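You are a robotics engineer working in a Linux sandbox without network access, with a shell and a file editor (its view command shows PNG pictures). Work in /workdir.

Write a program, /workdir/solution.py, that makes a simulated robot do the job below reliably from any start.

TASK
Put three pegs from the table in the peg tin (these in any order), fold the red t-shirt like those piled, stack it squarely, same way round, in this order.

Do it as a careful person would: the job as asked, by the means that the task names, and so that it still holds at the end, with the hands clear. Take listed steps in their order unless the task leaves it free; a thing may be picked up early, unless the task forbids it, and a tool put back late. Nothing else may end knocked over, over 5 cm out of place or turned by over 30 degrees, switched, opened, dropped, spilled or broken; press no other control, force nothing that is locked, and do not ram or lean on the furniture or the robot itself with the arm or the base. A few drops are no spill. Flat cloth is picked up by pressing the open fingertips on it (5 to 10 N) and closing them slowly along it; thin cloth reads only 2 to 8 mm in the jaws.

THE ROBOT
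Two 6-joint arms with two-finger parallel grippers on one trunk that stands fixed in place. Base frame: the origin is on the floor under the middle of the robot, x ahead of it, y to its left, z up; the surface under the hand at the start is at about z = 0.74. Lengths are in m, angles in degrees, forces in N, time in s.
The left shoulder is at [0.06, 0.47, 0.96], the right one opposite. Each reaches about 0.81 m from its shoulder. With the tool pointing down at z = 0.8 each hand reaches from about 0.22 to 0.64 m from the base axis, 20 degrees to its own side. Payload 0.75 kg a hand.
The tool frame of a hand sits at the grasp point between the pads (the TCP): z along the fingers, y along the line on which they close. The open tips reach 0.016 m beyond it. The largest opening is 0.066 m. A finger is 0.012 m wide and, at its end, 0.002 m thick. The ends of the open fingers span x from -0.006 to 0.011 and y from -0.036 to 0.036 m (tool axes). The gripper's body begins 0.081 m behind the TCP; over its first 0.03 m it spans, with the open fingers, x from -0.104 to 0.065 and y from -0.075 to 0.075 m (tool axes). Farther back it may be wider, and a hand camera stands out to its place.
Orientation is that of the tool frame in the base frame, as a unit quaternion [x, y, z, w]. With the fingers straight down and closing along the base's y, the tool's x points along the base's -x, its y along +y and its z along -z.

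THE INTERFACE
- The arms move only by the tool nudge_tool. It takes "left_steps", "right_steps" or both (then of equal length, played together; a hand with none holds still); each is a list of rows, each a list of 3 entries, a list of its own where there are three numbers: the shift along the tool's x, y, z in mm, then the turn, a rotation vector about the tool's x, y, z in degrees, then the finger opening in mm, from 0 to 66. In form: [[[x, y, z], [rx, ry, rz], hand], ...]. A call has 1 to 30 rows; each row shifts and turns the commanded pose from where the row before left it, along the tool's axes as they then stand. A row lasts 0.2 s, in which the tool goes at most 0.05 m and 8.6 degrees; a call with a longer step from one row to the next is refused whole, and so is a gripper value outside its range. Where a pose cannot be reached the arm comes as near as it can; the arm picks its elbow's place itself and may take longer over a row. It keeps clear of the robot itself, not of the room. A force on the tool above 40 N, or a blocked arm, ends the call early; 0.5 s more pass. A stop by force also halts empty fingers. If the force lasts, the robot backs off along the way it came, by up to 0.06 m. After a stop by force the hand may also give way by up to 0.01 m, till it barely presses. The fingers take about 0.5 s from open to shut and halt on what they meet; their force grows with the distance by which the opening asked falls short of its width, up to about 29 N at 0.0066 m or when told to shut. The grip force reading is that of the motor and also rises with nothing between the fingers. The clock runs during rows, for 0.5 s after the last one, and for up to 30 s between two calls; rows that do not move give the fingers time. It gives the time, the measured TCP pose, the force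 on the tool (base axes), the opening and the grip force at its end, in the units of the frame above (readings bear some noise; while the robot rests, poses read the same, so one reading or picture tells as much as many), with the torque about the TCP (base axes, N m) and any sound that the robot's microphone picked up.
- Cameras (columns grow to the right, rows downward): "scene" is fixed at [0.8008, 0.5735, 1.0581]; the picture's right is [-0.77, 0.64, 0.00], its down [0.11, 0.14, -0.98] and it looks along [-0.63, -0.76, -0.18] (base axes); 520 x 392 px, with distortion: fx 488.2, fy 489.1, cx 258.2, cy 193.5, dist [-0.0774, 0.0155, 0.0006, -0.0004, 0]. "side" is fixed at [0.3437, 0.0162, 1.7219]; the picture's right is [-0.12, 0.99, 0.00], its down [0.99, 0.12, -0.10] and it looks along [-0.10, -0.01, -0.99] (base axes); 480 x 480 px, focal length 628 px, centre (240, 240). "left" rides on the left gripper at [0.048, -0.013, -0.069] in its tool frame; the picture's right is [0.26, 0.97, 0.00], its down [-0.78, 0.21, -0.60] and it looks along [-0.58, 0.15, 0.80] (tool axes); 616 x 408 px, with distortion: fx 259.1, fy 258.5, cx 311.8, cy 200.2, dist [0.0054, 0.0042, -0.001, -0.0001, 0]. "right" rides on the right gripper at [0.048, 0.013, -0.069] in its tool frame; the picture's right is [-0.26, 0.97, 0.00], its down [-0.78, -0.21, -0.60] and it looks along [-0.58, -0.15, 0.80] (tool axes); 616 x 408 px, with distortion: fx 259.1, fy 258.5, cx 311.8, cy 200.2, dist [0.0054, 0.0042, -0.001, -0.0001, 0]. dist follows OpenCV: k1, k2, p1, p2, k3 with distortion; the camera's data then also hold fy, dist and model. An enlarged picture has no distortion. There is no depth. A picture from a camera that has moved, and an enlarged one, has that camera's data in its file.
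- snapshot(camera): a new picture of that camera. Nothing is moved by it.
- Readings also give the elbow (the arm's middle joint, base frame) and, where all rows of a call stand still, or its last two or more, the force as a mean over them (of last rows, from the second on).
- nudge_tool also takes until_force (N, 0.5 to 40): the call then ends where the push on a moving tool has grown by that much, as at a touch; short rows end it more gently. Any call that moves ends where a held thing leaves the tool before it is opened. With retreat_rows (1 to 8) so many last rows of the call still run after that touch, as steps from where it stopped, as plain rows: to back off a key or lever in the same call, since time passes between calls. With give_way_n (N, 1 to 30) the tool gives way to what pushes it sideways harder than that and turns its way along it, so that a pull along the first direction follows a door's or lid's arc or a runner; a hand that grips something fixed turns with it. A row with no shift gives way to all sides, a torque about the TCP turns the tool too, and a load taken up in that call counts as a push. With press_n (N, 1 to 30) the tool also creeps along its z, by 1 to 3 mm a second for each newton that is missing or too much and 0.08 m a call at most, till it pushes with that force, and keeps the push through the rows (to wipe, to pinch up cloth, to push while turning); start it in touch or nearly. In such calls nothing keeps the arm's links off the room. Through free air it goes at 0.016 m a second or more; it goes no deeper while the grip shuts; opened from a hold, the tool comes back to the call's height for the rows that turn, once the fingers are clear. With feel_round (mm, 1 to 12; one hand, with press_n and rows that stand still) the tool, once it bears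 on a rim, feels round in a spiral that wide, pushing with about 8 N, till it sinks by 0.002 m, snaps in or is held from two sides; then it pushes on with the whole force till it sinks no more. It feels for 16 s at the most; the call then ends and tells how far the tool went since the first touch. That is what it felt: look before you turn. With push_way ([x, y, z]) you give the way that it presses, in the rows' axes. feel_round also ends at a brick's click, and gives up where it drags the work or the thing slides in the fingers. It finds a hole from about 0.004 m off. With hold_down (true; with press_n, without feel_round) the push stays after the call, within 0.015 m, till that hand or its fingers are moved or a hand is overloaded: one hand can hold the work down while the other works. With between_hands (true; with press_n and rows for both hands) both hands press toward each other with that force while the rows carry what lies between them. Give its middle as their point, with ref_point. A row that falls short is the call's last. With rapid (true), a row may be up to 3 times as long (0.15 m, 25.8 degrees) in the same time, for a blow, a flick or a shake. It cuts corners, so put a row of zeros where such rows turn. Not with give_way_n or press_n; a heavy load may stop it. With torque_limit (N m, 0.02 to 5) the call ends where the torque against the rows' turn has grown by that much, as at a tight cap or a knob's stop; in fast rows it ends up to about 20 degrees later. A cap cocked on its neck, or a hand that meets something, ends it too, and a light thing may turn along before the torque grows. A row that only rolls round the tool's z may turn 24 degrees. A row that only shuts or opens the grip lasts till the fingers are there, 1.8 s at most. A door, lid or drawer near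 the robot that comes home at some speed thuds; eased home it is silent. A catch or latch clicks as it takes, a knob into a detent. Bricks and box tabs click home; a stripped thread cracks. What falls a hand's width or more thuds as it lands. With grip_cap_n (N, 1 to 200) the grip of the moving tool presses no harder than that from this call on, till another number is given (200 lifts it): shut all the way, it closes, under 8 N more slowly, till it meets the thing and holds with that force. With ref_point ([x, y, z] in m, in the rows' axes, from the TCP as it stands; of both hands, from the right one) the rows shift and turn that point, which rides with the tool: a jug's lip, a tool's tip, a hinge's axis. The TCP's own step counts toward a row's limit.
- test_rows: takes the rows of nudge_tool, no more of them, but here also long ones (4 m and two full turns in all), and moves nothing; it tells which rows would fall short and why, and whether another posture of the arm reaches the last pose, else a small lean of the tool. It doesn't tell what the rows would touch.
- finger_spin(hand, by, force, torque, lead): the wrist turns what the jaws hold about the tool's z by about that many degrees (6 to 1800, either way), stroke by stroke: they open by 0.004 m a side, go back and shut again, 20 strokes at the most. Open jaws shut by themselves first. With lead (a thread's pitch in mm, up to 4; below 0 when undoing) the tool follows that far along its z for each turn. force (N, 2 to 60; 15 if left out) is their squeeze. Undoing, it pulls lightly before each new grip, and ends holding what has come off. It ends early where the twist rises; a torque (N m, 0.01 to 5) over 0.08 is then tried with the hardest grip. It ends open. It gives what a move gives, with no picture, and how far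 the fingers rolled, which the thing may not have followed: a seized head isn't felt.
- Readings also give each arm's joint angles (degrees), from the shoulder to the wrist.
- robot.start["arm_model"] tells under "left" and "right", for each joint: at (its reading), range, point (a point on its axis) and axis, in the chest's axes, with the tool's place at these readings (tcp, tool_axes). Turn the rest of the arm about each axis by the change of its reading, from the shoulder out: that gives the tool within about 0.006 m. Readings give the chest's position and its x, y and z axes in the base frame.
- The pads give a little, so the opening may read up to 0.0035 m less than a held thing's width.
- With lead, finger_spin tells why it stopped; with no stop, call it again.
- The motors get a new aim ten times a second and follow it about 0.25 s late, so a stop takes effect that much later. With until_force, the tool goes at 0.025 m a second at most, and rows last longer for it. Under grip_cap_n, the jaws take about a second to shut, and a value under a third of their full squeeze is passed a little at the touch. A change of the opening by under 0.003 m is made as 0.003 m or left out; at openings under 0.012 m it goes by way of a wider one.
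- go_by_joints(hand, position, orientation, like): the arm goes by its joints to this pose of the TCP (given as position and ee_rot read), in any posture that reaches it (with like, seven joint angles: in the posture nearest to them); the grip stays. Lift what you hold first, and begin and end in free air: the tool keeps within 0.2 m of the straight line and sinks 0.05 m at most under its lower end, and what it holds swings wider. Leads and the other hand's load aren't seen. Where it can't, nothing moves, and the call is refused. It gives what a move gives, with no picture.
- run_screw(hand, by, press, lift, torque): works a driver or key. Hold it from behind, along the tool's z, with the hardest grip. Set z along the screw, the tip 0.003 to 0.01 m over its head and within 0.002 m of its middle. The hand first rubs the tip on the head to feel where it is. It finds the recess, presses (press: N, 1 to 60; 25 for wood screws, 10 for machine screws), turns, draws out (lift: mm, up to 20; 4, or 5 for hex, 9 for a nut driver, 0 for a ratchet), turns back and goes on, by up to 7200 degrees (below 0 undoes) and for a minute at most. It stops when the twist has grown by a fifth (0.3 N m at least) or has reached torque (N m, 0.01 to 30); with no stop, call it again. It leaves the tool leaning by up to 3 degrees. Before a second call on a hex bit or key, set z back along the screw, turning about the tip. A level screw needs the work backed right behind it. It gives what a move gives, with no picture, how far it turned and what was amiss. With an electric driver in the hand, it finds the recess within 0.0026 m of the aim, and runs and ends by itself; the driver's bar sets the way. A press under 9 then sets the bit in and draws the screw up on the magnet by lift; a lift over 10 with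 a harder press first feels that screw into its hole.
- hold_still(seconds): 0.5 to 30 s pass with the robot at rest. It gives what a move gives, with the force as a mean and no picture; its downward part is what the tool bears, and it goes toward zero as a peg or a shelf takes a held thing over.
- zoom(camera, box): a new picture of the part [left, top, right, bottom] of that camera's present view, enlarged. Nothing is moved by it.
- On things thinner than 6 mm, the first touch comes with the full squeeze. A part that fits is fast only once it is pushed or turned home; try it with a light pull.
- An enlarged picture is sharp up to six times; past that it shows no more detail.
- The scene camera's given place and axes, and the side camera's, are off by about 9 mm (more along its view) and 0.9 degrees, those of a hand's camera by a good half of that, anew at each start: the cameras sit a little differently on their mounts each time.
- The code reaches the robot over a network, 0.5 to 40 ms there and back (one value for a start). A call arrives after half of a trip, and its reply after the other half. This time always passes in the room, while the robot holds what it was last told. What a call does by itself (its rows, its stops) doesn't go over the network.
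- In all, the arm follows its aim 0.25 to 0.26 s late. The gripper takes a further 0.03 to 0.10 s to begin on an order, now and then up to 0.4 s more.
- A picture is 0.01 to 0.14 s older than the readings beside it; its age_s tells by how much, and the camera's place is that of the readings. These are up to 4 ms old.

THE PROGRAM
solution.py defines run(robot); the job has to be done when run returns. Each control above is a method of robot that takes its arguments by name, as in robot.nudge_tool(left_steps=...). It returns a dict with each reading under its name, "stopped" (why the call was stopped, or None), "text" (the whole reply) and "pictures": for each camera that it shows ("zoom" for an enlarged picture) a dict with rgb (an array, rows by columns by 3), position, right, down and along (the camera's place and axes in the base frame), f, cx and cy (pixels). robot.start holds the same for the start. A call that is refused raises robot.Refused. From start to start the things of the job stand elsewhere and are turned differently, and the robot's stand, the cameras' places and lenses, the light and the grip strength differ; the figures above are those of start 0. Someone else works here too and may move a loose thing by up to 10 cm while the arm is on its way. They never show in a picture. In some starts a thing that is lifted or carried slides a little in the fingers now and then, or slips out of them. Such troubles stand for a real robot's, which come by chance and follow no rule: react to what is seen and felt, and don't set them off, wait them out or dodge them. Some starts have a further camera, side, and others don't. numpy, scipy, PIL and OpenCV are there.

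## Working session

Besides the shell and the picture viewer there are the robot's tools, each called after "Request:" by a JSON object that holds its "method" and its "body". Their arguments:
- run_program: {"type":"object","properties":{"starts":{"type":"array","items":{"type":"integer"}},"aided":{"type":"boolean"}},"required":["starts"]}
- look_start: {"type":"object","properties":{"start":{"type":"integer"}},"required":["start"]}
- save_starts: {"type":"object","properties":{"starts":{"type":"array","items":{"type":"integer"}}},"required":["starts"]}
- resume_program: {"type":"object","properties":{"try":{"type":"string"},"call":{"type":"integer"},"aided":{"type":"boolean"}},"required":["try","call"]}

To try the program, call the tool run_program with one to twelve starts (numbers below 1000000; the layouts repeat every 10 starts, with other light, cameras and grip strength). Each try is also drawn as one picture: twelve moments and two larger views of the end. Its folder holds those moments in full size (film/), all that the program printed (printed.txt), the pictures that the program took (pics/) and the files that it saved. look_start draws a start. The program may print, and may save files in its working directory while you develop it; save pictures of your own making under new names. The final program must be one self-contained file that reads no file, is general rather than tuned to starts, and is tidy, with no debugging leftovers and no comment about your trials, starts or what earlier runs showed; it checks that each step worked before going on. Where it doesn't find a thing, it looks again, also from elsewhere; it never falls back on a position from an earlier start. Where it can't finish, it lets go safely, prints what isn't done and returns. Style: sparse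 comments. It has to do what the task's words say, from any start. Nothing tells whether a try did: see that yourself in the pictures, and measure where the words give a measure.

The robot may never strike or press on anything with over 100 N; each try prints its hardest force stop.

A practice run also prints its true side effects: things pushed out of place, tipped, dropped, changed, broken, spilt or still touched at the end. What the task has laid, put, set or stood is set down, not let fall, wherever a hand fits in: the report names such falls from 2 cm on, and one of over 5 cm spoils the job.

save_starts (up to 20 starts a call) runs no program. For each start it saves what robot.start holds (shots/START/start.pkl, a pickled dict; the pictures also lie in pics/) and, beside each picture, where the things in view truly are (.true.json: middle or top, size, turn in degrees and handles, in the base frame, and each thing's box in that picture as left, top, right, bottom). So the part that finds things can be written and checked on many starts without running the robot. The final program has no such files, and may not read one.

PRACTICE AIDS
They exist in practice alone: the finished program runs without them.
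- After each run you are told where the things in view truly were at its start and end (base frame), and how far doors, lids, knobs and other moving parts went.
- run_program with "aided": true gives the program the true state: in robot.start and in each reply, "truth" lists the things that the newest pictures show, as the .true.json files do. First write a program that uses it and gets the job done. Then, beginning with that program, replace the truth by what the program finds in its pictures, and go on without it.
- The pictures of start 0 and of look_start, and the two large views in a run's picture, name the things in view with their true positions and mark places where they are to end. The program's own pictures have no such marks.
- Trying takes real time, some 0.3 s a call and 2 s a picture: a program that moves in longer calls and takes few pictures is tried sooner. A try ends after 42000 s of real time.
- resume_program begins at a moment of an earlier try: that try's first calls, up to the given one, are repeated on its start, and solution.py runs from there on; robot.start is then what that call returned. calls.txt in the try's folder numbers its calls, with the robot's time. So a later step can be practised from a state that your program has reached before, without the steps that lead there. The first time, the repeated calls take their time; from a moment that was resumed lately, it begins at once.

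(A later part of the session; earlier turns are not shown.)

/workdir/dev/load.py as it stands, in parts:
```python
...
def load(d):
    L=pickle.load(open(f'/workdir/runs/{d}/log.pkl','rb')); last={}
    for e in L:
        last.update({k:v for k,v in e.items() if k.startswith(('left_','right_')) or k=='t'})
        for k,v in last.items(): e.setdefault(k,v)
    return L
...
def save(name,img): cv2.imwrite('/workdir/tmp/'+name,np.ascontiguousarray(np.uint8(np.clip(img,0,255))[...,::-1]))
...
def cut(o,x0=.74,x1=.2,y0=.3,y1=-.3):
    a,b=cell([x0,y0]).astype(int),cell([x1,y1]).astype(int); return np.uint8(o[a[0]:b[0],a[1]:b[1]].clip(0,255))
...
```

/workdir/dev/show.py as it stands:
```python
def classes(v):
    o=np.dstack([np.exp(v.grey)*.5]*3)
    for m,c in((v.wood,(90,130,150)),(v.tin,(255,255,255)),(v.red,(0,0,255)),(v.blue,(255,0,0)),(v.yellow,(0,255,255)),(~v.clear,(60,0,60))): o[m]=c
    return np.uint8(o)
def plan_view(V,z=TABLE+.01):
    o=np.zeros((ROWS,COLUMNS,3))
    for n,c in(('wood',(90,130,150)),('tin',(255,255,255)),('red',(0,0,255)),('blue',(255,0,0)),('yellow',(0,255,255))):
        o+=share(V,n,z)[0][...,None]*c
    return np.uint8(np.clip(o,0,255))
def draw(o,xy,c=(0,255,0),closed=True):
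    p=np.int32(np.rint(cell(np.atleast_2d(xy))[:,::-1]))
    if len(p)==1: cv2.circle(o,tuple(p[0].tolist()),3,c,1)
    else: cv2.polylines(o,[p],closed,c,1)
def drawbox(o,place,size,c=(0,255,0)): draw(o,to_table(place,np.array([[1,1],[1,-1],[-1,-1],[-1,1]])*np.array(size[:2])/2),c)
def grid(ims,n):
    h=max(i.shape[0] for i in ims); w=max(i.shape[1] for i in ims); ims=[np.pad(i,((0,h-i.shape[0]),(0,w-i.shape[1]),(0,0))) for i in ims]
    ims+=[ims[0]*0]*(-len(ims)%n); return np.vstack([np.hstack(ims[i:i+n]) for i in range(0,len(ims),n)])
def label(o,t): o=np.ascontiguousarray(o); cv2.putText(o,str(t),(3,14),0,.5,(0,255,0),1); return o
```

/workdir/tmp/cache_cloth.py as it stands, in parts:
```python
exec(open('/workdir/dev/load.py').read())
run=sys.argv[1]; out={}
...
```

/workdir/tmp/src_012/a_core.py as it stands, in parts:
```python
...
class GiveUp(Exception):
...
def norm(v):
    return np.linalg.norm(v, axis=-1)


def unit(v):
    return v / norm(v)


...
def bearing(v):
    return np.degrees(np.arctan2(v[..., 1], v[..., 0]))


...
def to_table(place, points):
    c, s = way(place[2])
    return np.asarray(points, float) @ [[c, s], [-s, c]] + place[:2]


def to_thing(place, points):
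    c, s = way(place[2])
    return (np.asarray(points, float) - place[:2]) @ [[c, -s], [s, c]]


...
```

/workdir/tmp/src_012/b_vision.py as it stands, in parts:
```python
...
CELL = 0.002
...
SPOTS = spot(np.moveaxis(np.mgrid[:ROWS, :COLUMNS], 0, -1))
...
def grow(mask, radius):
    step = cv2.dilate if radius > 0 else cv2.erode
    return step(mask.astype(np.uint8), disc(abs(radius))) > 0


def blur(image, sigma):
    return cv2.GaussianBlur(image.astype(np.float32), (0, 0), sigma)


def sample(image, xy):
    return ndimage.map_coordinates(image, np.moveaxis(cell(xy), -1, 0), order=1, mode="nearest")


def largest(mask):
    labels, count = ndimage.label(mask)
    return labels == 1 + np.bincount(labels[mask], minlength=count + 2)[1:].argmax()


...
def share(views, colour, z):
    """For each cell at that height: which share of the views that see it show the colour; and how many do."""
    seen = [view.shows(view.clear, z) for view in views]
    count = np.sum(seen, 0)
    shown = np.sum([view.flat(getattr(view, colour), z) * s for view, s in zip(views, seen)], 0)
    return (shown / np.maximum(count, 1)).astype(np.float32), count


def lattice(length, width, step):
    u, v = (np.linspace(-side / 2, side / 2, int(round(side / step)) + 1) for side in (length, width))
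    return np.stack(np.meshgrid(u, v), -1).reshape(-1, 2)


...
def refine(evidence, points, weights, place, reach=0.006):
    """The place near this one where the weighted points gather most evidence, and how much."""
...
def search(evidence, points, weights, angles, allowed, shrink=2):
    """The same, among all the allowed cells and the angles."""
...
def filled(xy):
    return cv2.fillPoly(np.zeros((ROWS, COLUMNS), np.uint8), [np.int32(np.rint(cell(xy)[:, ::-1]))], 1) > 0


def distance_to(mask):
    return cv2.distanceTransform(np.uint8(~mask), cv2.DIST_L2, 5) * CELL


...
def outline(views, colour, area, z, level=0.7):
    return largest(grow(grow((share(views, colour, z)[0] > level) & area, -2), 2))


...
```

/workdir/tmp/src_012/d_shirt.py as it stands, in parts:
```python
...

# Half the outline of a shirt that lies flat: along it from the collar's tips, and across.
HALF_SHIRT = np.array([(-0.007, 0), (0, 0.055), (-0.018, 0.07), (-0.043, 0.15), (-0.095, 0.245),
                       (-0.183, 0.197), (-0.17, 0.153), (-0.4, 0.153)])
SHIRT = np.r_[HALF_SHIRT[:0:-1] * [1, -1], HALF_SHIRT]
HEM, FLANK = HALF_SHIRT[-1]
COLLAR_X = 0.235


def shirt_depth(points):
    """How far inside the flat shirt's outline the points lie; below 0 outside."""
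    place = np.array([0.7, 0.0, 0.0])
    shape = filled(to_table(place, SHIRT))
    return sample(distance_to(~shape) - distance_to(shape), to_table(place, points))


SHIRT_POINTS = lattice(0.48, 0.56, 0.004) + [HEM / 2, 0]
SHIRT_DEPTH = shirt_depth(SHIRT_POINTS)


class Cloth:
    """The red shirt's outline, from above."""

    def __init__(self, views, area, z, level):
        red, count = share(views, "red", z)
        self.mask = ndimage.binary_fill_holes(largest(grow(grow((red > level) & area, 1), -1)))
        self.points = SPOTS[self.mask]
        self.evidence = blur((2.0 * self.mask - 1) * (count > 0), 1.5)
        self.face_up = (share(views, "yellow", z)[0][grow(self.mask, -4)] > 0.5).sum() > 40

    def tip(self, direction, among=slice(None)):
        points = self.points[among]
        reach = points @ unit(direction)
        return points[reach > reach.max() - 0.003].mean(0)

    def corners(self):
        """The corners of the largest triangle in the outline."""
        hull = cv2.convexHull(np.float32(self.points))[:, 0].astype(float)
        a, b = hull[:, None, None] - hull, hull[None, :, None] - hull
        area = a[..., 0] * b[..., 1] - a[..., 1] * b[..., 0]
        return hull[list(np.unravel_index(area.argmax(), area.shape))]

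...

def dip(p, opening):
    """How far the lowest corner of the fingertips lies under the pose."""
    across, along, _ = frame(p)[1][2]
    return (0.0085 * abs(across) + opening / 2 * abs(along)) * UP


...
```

View /workdir/tmp/a.png

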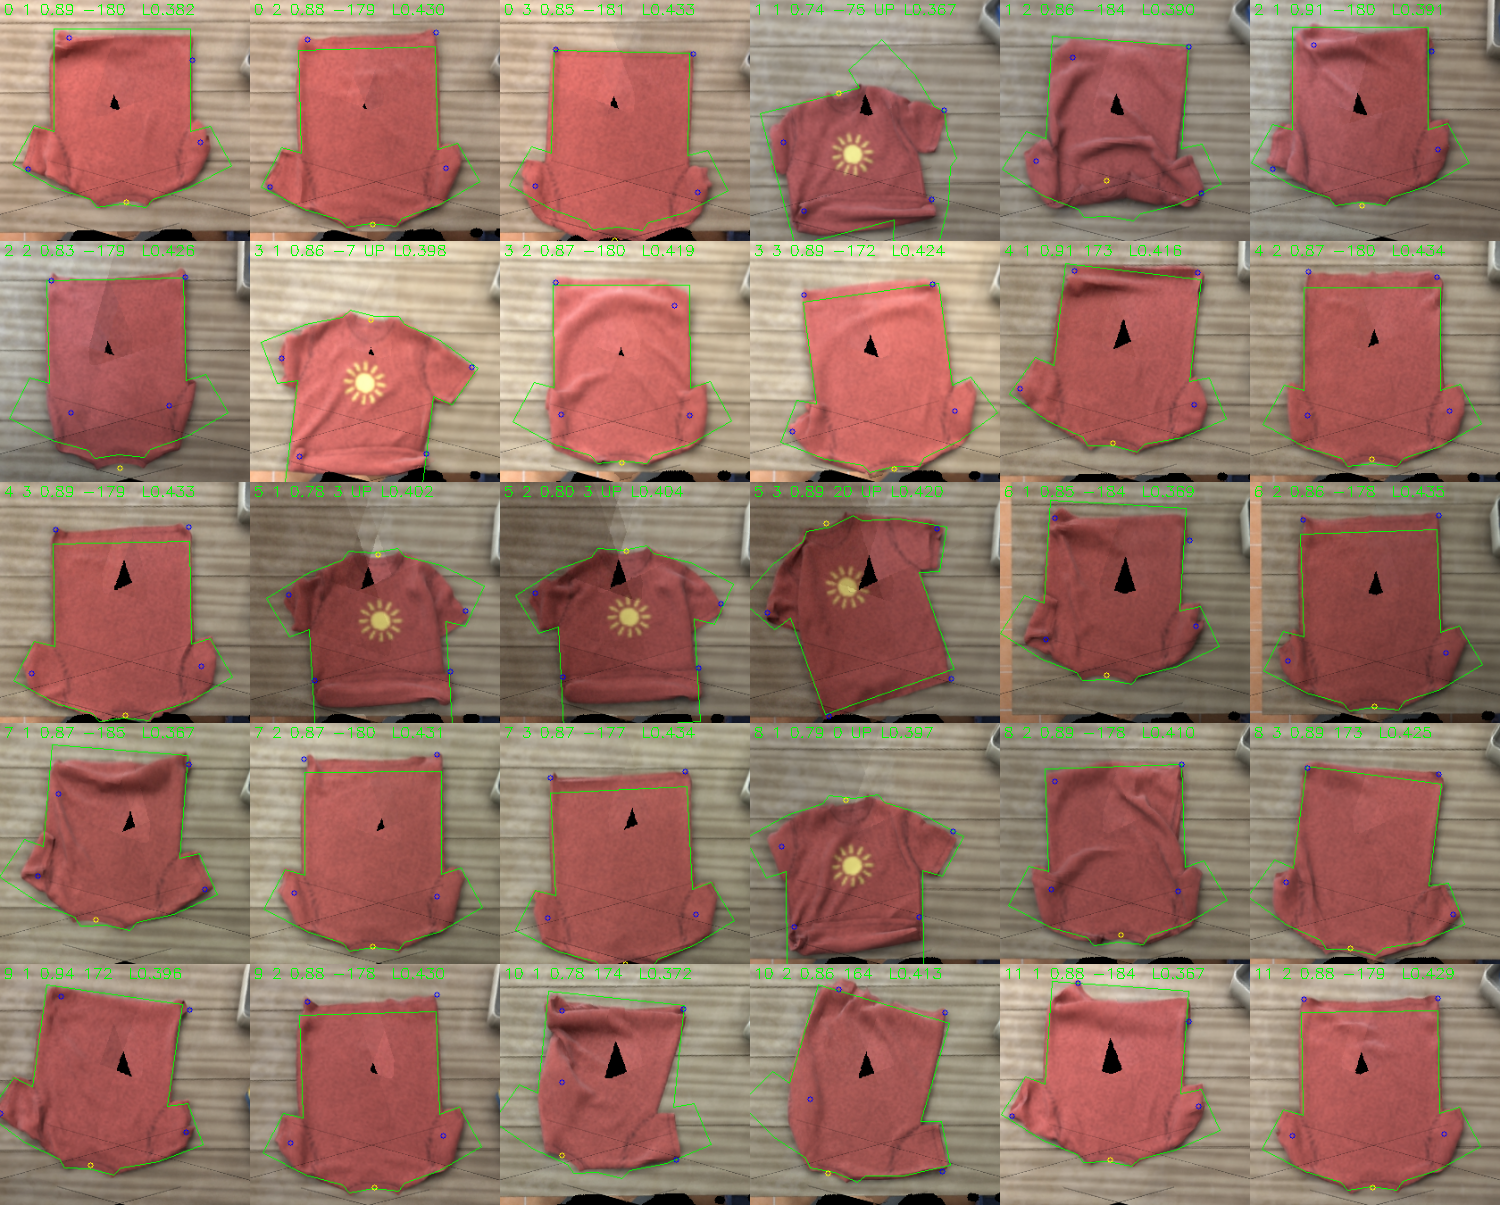

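```bash
cd /workdir && cp src/d_shirt.py tmp/d_shirt_012.py && python - <<'E'
s=open('/workdir/src/d_shirt.py').read()
a=s.index('# Half the outline'); b=s.index('def dip(')
new='''# Half the outline of a shirt that lies flat: along it from the collar's tips, and across.
HALF_SHIRT = np.array([(-0.007, 0), (0, 0.055), (-0.018, 0.07), (-0.046, 0.15), (-0.125, 0.22),
                       (-0.19, 0.19), (-0.175, 0.156), (-0.43, 0.156)])
SHIRT = np.r_[HALF_SHIRT[:0:-1] * [1, -1], HALF_SHIRT]
HEM, FLANK = HALF_SHIRT[-1]
COLLAR_X = 0.235


def shirt_depth(points):
    """How far inside the flat shirt's outline the points lie; below 0 outside."""
    place = np.array([0.7, 0.0, 0.0])
    shape = filled(to_table(place, SHIRT))
    return sample(distance_to(~shape) - distance_to(shape), to_table(place, points))


SHIRT_POINTS = lattice(0.5, 0.52, 0.004) + [HEM / 2, 0]
SHIRT_DEPTH = shirt_depth(SHIRT_POINTS)


class Cloth:
    """The red shirt's outline, from above."""

    def __init__(self, views, area, z, level):
        red, count = share(views, "red", z)
        self.mask = ndimage.binary_fill_holes(largest(grow(grow((red > level) & area, 1), -1)))
        self.points = SPOTS[self.mask]
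        if len(self.points) * CELL ** 2 < 0.008:
            raise GiveUp("the red shirt wasn't found")
        self.evidence = blur((2.0 * self.mask - 1) * (count > 0), 1.5)
        self.face_up = (share(views, "yellow", z)[0][grow(self.mask, -4)] > 0.5).sum() > 40

    def tip(self, direction, among=slice(None)):
        points = self.points[among]
        points = points if len(points) else self.points
        reach = points @ unit(direction)
        return points[reach > reach.max() - 0.003].mean(0)

    def corners(self):
        """The corners of the largest triangle in the outline."""
        hull = cv2.convexHull(np.float32(self.points))[:, 0].astype(float)
        a, b = hull[:, None, None] - hull, hull[None, :, None] - hull
        area = a[..., 0] * b[..., 1] - a[..., 1] * b[..., 0]
        return hull[list(np.unravel_index(area.argmax(), area.shape))]

    def fit(self, place, part):
        """The place near this one at which that part of the flat shirt's outline fits best."""
        part = part & (abs(SHIRT_DEPTH) < 0.02)
        middle = SHIRT_POINTS[part].mean(0)
        fitted, _ = refine(self.evidence, SHIRT_POINTS[part] - middle, np.sign(SHIRT_DEPTH[part]),
                           np.r_[to_table(place, middle), place[2]])
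        return np.r_[to_table(fitted, -middle), fitted[2]]

    def locate(self):
        """The place of the collar's middle, with the angle from the hem toward it."""
        u, v = SHIRT_POINTS.T
        weights = np.sign(SHIRT_DEPTH) * (abs(SHIRT_DEPTH) < 0.025) * np.where(u < 0.85 * HEM, 0.4, 1)
        middle = np.array([HEM / 2, 0])
        rough, _ = search(self.evidence, SHIRT_POINTS - middle, weights + 0.2 * (SHIRT_DEPTH > 0),
                          range(-180, 180, 10), norm(SPOTS - self.points.mean(0)) < 0.1, 4)
        rough = np.r_[to_table(rough, -middle), rough[2]]
        collar = self.fit(rough, (u > -0.07) & (abs(v) < 0.13))
        hem = to_table(self.fit(rough, u < -0.24), [HEM, 0])
        return np.r_[collar[:2], bearing(collar[:2] - hem)]

    def misfit(self, place):
        """The area by which the outline differs from the flat shirt's, sleeves aside, as a share of that."""
        u, v = SHIRT_POINTS.T
        body = (abs(v) < FLANK - 0.005) | (u < -0.22)
        wrong = sample(self.evidence, to_table(place, SHIRT_POINTS)) * SHIRT_DEPTH < -0.003
        return (wrong & body).sum() / ((SHIRT_DEPTH > 0) & body).sum()

    def sleeves(self, place):
        """How far the shorter sleeve stands out from the body."""
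        u, v = to_thing(place, self.points).T
        return min((side * v[u > -0.2]).max(initial=0) for side in (1, -1)) - FLANK


'''
open('/workdir/src/d_shirt.py','w').write(s[:a]+new+s[b:])
E
cat > tmp/w3.py <<'E'
exec(open('/workdir/dev/load.py').read())
D=pickle.load(open(f'/workdir/tmp/cloth_{sys.argv[1]}.pkl','rb'))
def mk(d):
    c=Cloth.__new__(Cloth); red=d['red'].astype(np.float32)
    c.mask=ndimage.binary_fill_holes(largest(grow(grow((red>.55)&(SPOTS[...,0]>.19),1),-1))); c.points=SPOTS[c.mask]
    c.evidence=blur((2.0*c.mask-1)*(d['count']>0),1.5); c.face_up=(d['yel'][grow(c.mask,-4)]>.5).sum()>40
    return c
u,v=SHIRT_POINTS.T; ims=[]
for (s,tag),d in D.items():
    if not (tag.startswith('spread') or s in '01' and tag in('heap','swapped','rhem')): continue
    c=mk(d); p=c.locate()
    o=d['rgb'].copy(); draw(o,to_table(p,SHIRT))
    ims.append(label(cv2.resize(cut(o,y0=.29,y1=-.27),(250,241)),f"{s} {tag[-1]} m{c.misfit(p):.3f} {p[2]:.0f} {'U'*int(c.face_up)} s{1000*c.sleeves(p):.0f} x{1000*p[0]:.0f}"))
save('a.png',grid(ims,6)); print(len(ims))
E
python tmp/w3.py 012
```

```text
36
```

View /workdir/tmp/a.png

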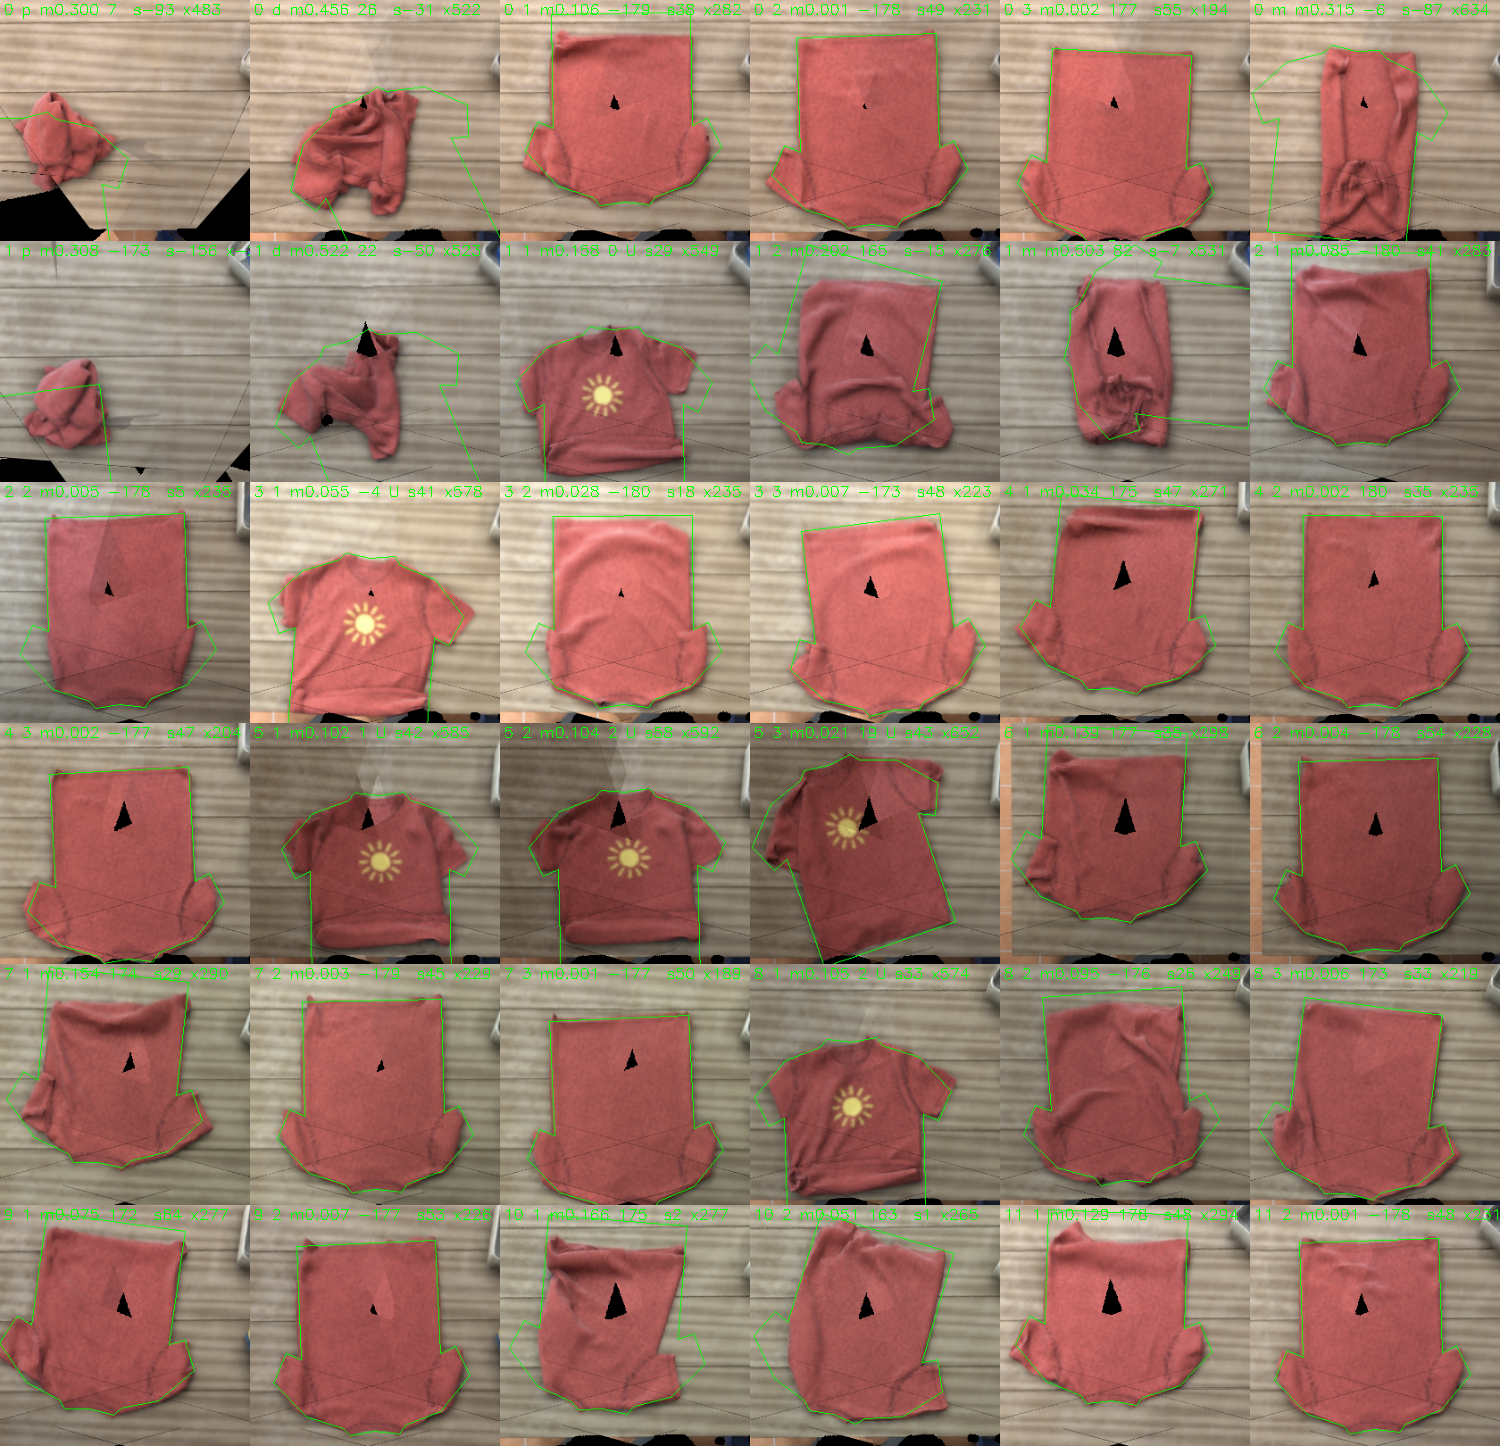

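```bash
cd /workdir && cat > tmp/w4.py <<'E'
exec(open('/workdir/tmp/w3.py').read().split('u,v=SHIRT')[0])
u,v=SHIRT_POINTS.T
for (s,tag),d in D.items():
    if not tag.startswith('spread'): continue
    c=mk(d); p=c.locate(); m=c.misfit(p)
    if m>.06: continue
    t=d['truth']; neck=np.array(t['neck'][:2]); hem=np.mean(t['own_corners'][:2],0)[:2]
    w=c.fit(p,(abs(v)<.14)|(u<-.21))
    notch=c.fit(p,(u>-.035)&(abs(v)<.1))
    f=lambda q:np.round(1000*np.r_[to_thing(q,neck),to_thing(q,hem)]).astype(int)
    print(s,tag,f'{m:.3f}','located',f(p),'whole',f(w),f'{c.misfit(w):.3f}','notch',f(notch)[:2],round(w[2],1))
E
python tmp/w4.py 012
```

```text
0 spread2 0.001 located [  -7    2 -428   13] whole [  -7    0 -428   12] 0.001 notch [-7  0] -178.1
0 spread3 0.002 located [  -9    4 -432    6] whole [  -6   -2 -429    6] 0.006 notch [-5 -2] 178.1
2 spread2 0.005 located [   3    0 -421    8] whole [   1    1 -423    8] 0.005 notch [ 3 -1] -178.3
3 spread1 0.055 located [ -13   -3 -317   -8] whole [ -14   -7 -317   -9] 0.053 notch [-10  -2] -3.6
3 spread2 0.028 located [ -10   -4 -387  -18] whole [ -18    6 -395  -17] 0.018 notch [ -2 -14] -181.0
3 spread3 0.007 located [  -7   -1 -414   -7] whole [ -11    3 -417   -6] 0.003 notch [-5 -3] -173.3
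4 spread1 0.034 located [ -17   -1 -404   16] whole [ -21   -4 -409   10] 0.023 notch [-16  -1] 174.2
4 spread2 0.002 located [ -16   -1 -432    0] whole [ -14   -2 -429    0] 0.003 notch [-15   0] 180.1
4 spread3 0.002 located [ -14   -7 -433    7] whole [ -12   -5 -431    6] 0.005 notch [-11  -6] -177.6
5 spread3 0.021 located [  -2    1 -418   -4] whole [ -10   17 -425   -4] 0.012 notch [-3  1] 17.2
6 spread2 0.004 located [ -10    2 -434    5] whole [  -7    1 -430    5] 0.006 notch [-9  0] -178.3
7 spread2 0.003 located [ -11   -7 -437   -3] whole [ -11   -3 -436   -2] 0.003 notch [-11  -5] -179.2
7 spread3 0.001 located [ -11   -6 -437   -3] whole [  -7   -3 -433   -2] 0.001 notch [-8 -5] -177.6
8 spread3 0.006 located [ -17    2 -418    2] whole [ -21   -9 -421    1] 0.001 notch [-15   2] 173.9
9 spread2 0.007 located [ -15    0 -437   14] whole [ -14   -1 -437   13] 0.008 notch [-14   2] -177.3
10 spread2 0.051 located [  -4  -13 -415   15] whole [ -11  -12 -421   16] 0.044 notch [-4 -9] 163.5
11 spread2 0.001 located [  -8   -3 -433    5] whole [  -9   -1 -433    5] 0.001 notch [-8 -1] -178.6
```

```bash
cd /workdir && cat > tmp/w5.py <<'E'
exec(open('/workdir/tmp/w3.py').read().split('u,v=SHIRT')[0])
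u,v=SHIRT_POINTS.T; last=None
for (s,tag),d in D.items():
    if s not in ('0','3','6','11','8','2'): continue
    c=mk(d); neck=np.array(d['truth']['neck'][:2])
    if tag.startswith('spread'): p=c.locate(); n0=neck; continue
    if tag[0] not in 'lr': continue
    a,b=to_thing(p,c.points).T
    prof=lambda sd:[int(1000*(sd*b[abs(a-k)<.006]).max(initial=0)) for k in (-.04,-.08,-.13,-.18,-.23,-.28,-.33,-.38,-.41)]
    notch=c.fit(p,(u>-.03)&(abs(v)<.07))
    print(s,tag.ljust(8),'neck moved',np.round(1000*(to_thing(p,neck)-to_thing(p,n0))).astype(int),'notch',np.round(1000*to_thing(p,notch[:2])).astype(int),'L',prof(-1),'R',prof(1))
E
python tmp/w5.py 012
```

```text
0 lsleeve  neck moved [0 1] notch [-6  2] L [97, 99, 96, 98, 102, 103, 109, 142, 146] R [160, 194, 210, 204, 161, 161, 161, 160, 159]
0 lhem     neck moved [0 1] notch [-6  5] L [97, 99, 98, 100, 102, 107, 111, 109, 105] R [160, 194, 210, 204, 161, 161, 161, 160, 159]
0 rsleeve  neck moved [-1  1] notch [-7  4] L [97, 99, 98, 100, 102, 107, 111, 109, 104] R [102, 102, 100, 100, 101, 116, 140, 154, 153]
0 rhem     neck moved [0 1] notch [-9  1] L [97, 99, 98, 100, 102, 105, 109, 107, 102] R [100, 100, 100, 102, 103, 107, 107, 104, 99]
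2 lsleeve  neck moved [3 2] notch [2 2] L [83, 96, 122, 105, 121, 136, 146, 150, 148] R [138, 146, 165, 175, 154, 156, 155, 156, 154]
2 lhem     neck moved [3 2] notch [2 2] L [85, 100, 126, 115, 109, 109, 106, 99, 90] R [136, 146, 163, 175, 152, 154, 153, 153, 150]
2 lrest    neck moved [3 2] notch [2 3] L [77, 88, 108, 101, 105, 106, 102, 99, 90] R [138, 146, 163, 173, 152, 154, 153, 153, 152]
2 rsleeve  neck moved [2 6] notch [1 8] L [75, 86, 108, 99, 103, 104, 100, 97, 86] R [106, 116, 109, 94, 100, 112, 123, 137, 142]
2 rhem     neck moved [1 6] notch [0 8] L [73, 84, 106, 99, 99, 98, 94, 89, 80] R [102, 117, 109, 98, 106, 112, 113, 108, 105]
3 lsleeve  neck moved [0 0] notch [-4 -1] L [98, 103, 104, 108, 114, 120, 128, 134, 140] R [159, 183, 199, 196, 154, 154, 154, 152, 144]
3 lhem     neck moved [-3 -3] notch [-8 -4] L [100, 105, 109, 112, 115, 116, 113, 107, 103] R [158, 183, 199, 198, 154, 153, 152, 150, 142]
3 rsleeve  neck moved [-4 -1] notch [-8 -3] L [99, 105, 108, 112, 115, 117, 113, 106, 103] R [92, 90, 92, 93, 99, 113, 123, 143, 144]
3 rhem     neck moved [-4 -1] notch [-7 -1] L [98, 105, 108, 112, 114, 115, 113, 105, 102] R [92, 90, 92, 94, 99, 107, 104, 103, 99]
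6 lsleeve  neck moved [ 0 -1] notch [-4  4] L [99, 101, 100, 103, 107, 108, 110, 115, 120] R [157, 182, 205, 201, 158, 159, 161, 158, 159]
6 lrest    neck moved [-2 -2] notch [-5  2] L [97, 101, 102, 107, 109, 114, 118, 123, 130] R [153, 182, 203, 200, 158, 157, 159, 158, 157]
6 rsleeve  neck moved [-5  3] notch [-7  6] L [93, 99, 102, 106, 109, 116, 118, 123, 130] R [99, 100, 97, 99, 102, 111, 135, 150, 153]
6 rhem     neck moved [-5  3] notch [-7  6] L [93, 98, 102, 105, 109, 114, 116, 119, 124] R [99, 98, 99, 101, 104, 107, 107, 106, 101]
8 lsleeve  neck moved [1 1] notch [-3 -7] L [86, 91, 94, 98, 106, 111, 120, 127, 141] R [161, 204, 235, 199, 160, 160, 160, 160, 160]
8 lhem     neck moved [-4 -3] notch [ -6 -10] L [88, 93, 98, 102, 105, 105, 103, 98, 95] R [157, 202, 235, 199, 157, 158, 158, 156, 156]
8 rsleeve  neck moved [-5 -2] notch [-8 -6] L [88, 93, 99, 102, 105, 104, 102, 98, 95] R [80, 90, 92, 97, 102, 108, 115, 124, 129]
8 rhem     neck moved [-5 -3] notch [-8 -5] L [87, 93, 98, 100, 104, 104, 102, 98, 95] R [80, 90, 95, 101, 106, 109, 110, 108, 106]
11 lsleeve  neck moved [ 0 -1] notch [-2 -3] L [87, 88, 86, 85, 83, 100, 130, 151, 110] R [156, 180, 201, 200, 156, 156, 155, 155, 155]
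11 lhem     neck moved [ 0 -1] notch [-2 -3] L [87, 88, 88, 89, 85, 86, 84, 85, 86] R [154, 180, 201, 200, 154, 154, 151, 148, 147]
11 rsleeve  neck moved [0 8] notch [-2  6] L [81, 82, 82, 81, 79, 78, 78, 79, 76] R [90, 93, 95, 96, 96, 110, 129, 151, 151]
11 rhem     neck moved [0 8] notch [-2  5] L [79, 84, 82, 81, 79, 76, 74, 67, 64] R [90, 93, 95, 97, 96, 102, 105, 107, 106]
```

```bash
cd /workdir && grep -h "^pile" runs/012_start*/log.txt | cut -c1-70; python tmp/takes.py 012 0,3,6 | cut -c1-130 | head -60
```

```text
pile [ 0.382 -0.445  3.504] 0.22 0.183 0.778 tin [ 4.89000e-01 -1.0800
pile [ 0.429 -0.458 -2.726] 0.22 0.182 0.778 tin [  0.693  -0.168 135.
pile [ 0.383 -0.445  2.291] 0.221 0.183 0.778 tin [ 4.88000e-01 -1.090
pile [ 0.428 -0.459 -2.49 ] 0.222 0.182 0.778 tin [  0.694  -0.171 134
pile [ 0.383 -0.49  28.179] 0.223 0.185 0.778 tin [ 0.678 -0.172 -2.52
pile [ 0.416 -0.395 -4.97 ] 0.222 0.183 0.778 tin [ 4.4400e-01 -5.6000
pile [  0.483  -0.377 -11.689] 0.221 0.182 0.778 tin [ 0.721 -0.214 -2
pile [ 0.397 -0.427 15.255] 0.221 0.184 0.778 tin [ 0.429 -0.056 -4.56
pile [ 0.465 -0.546 11.31 ] 0.222 0.185 0.778 tin [ 6.1600e-01 -9.0000
pile [ 0.365 -0.388 11.889] 0.222 0.184 0.778 tin [  0.429  -0.159 158
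pile [ 0.455 -0.404 20.283] 0.222 0.183 0.778 tin [ 0.461 -0.158 57.06
pile [ 0.38  -0.34  18.435] 0.221 0.182 0.782 tin [ 6.61000e-01 -1.040
0 swap     l x 0.32 y 0.20 lean  9 aside  -0 open 45 z   2 Fz 15.1 | z   3 F 10.8 w 4.8 dt 2.3  
0 swap     r x 0.43 y 0.06 lean 18 aside  -0 open 46 z   7 Fz 13.2 | z   7 F  7.8 w 3.4 dt 2.3  
0 take_swa l x 0.51 y -0.07 lean 44 aside   1 open 36 z   7 Fz  5.7 | z   7 F  5.8 w 4.0 dt 1.8  
0 take_swa r x 0.27 y -0.04 lean  0 aside   0 open 36 z   3 Fz 14.0 | z   4 F  9.6 w 3.4 dt 1.8  
0 spread_b l x 0.32 y 0.15 lean  0 aside   0 open 30 z   1 Fz 15.5 | z   1 F 10.4 w 2.2 dt 1.8  
0 spread_b r x 0.32 y -0.12 lean  0 aside   0 open 28 z   2 Fz 14.6 | z   3 F  8.3 w 1.8 dt 1.8  
0 spread_b l x 0.65 y 0.17 lean 23 aside   1 open 32 z   3 Fz  8.6 | z   3 F  6.6 w 2.0 dt 1.8  
0 spread_b r x 0.67 y -0.12 lean 42 aside  -1 open 32 z   7 Fz  5.6 | z   7 F  5.5 w 1.8 dt 1.8  
0 fold     l x 0.32 y 0.24 lean  0 aside  -0 open 28 z  -0 Fz 20.1 | z   1 F 11.0 w 2.2 dt 1.7  
0 fold     l x 0.60 y 0.17 lean 15 aside  -0 open 28 z   2 Fz 12.7 | z   2 F  7.9 w 2.0 dt 1.7  
0 fold     r x 0.32 y -0.18 lean  0 aside   0 open 28 z   2 Fz 18.9 | z   2 F  9.9 w 2.8 dt 2.3  
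0 fold     r x 0.58 y -0.14 lean 15 aside  -0 open 28 z   4 Fz 11.1 | z   4 F  8.9 w 4.4 dt 1.8  
0 stack_st l x 0.23 y 0.13 lean 24 aside  -9 open 40 z   7 Fz 26.2 | z   4 F 11.9 w 3.2 dt 1.8  
0 stack_st r x 0.23 y -0.05 lean 22 aside -19 open 38 z  10 Fz 22.8 | z   4 F 12.1 w 2.2 dt 1.8  
3 swap     l x 0.40 y 0.29 lean  0 aside  -0 open 44 z   3 Fz 20.2 | z   4 F 10.2 w 3.2 dt 2.2  
3 swap     r x 0.36 y 0.10 lean 23 aside  21 open 46 z  10 Fz 17.0 | z   3 F  8.0 w 4.2 dt 2.2  
3 take_swa l x 0.48 y -0.04 lean 30 aside   3 open 36 z   7 Fz  6.3 | z   6 F  3.6 w 3.2 dt 1.7  
3 take_swa r x 0.26 y -0.03 lean  0 aside   0 open 35 z   2 Fz 18.0 | z   3 F 13.8 w 3.4 dt 1.7  
3 spread_b l x 0.55 y 0.16 lean  0 aside  -0 open 30 z   2 Fz 12.0 | z   2 F  7.2 w 2.1 dt 1.8  
3 spread_b r x 0.53 y -0.11 lean  2 aside  -1 open 30 z   3 Fz 10.5 | z   3 F  5.9 w 2.1 dt 1.8  
3 spread_b l x 0.65 y 0.16 lean 26 aside   1 open 32 z   6 Fz  9.4 | z   6 F  7.4 w 2.1 dt 1.8  
3 spread_b r x 0.62 y -0.13 lean 21 aside   0 open 32 z   6 Fz 12.0 | z   7 F  7.3 w 2.3 dt 1.8  
3 fold     l x 0.32 y 0.20 lean  0 aside   0 open 28 z   2 Fz 21.2 | z   3 F 13.3 w 2.1 dt 1.8  
3 fold     l x 0.62 y 0.16 lean 24 aside   0 open 27 z   6 Fz 12.7 | z   6 F  9.3 w 2.7 dt 1.8  
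3 fold     r x 0.39 y -0.22 lean  0 aside   0 open 28 z   3 Fz 17.3 | z   3 F 11.1 w 2.1 dt 1.8  
3 fold     r x 0.63 y -0.13 lean 33 aside  -0 open 28 z   7 Fz 11.2 | z   8 F  8.7 w 2.5 dt 1.7  
3 fold     l x 0.64 y 0.12 lean 34 aside   2 open 40 z   9 Fz  9.0 | z   7 F  7.0 w 2.3 dt 1.7  
3 fold     r x 0.64 y -0.07 lean 39 aside   1 open 39 z   9 Fz  7.9 | z   9 F  3.2 w 2.7 dt 1.7  
3 stack    l x 0.44 y 0.09 lean  9 aside  -0 open 49 z   8 Fz 20.3 | z   9 F  9.9 w 6.5 dt 2.3  
3 stack    r x 0.46 y -0.10 lean  0 aside   0 open 48 z   8 Fz 19.6 | z   8 F 11.6 w 3.2 dt 2.3  
6 swap     l x 0.28 y 0.19 lean  6 aside   0 open 44 z   3 Fz 18.7 | z   4 F 12.4 w 6.1 dt 1.8  
6 swap     r x 0.32 y -0.00 lean 16 aside   0 open 44 z   5 Fz 13.0 | z   6 F  9.6 w 0.0 dt 1.8  MISS
6 swap     l x 0.25 y 0.17 lean 21 aside   0 open 43 z   4 Fz 19.9 | z   5 F 12.1 w 5.0 dt 1.8  
6 swap     r x 0.32 y 0.02 lean 21 aside  -0 open 45 z   7 Fz 14.0 | z   7 F  9.3 w 7.6 dt 1.8  
6 take_swa l x 0.53 y -0.02 lean 33 aside   0 open 36 z   8 Fz 11.0 | z   8 F  6.5 w 4.0 dt 2.3  
6 take_swa r x 0.26 y -0.02 lean  0 aside   0 open 36 z   2 Fz 15.9 | z   2 F 13.2 w 2.9 dt 2.3  
6 spread_b l x 0.35 y 0.19 lean  0 aside   0 open 28 z   2 Fz 19.2 | z   2 F 11.4 w 2.5 dt 1.8  
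6 spread_b r x 0.32 y -0.09 lean  0 aside   0 open 29 z   2 Fz 10.1 | z   2 F  9.4 w 2.2 dt 1.8  
6 fold     l x 0.34 y 0.23 lean  0 aside   0 open 39 z   3 Fz 19.5 | z   4 F 12.6 w 2.9 dt 1.8  
6 fold     l x 0.65 y 0.16 lean 30 aside  -0 open 40 z   7 Fz 10.8 | z   8 F  8.6 w 2.2 dt 1.8  
6 fold     r x 0.39 y -0.20 lean  0 aside  -0 open 40 z   2 Fz 17.0 | z   2 F 11.2 w 3.2 dt 1.8  
6 fold     r x 0.63 y -0.13 lean 26 aside  -0 open 40 z   5 Fz  9.8 | z   6 F  7.1 w 3.2 dt 1.8  
6 fold     l x 0.66 y 0.14 lean 33 aside   2 open 41 z   8 Fz 10.5 | z   8 F  7.2 w 3.6 dt 1.8  
6 fold     r x 0.66 y -0.07 lean 47 aside   0 open 40 z   9 Fz  8.1 | z   9 F  6.5 w 4.0 dt 1.8  
6 stack    l x 0.44 y 0.11 lean  0 aside   0 open 49 z   8 Fz 21.7 | z   8 F 14.0 w 3.2 dt 1.9  
6 stack    r x 0.45 y -0.07 lean 18 aside   0 open 48 z   8 Fz 17.5 | z   8 F  8.9 w 5.8 dt 1.9  
```

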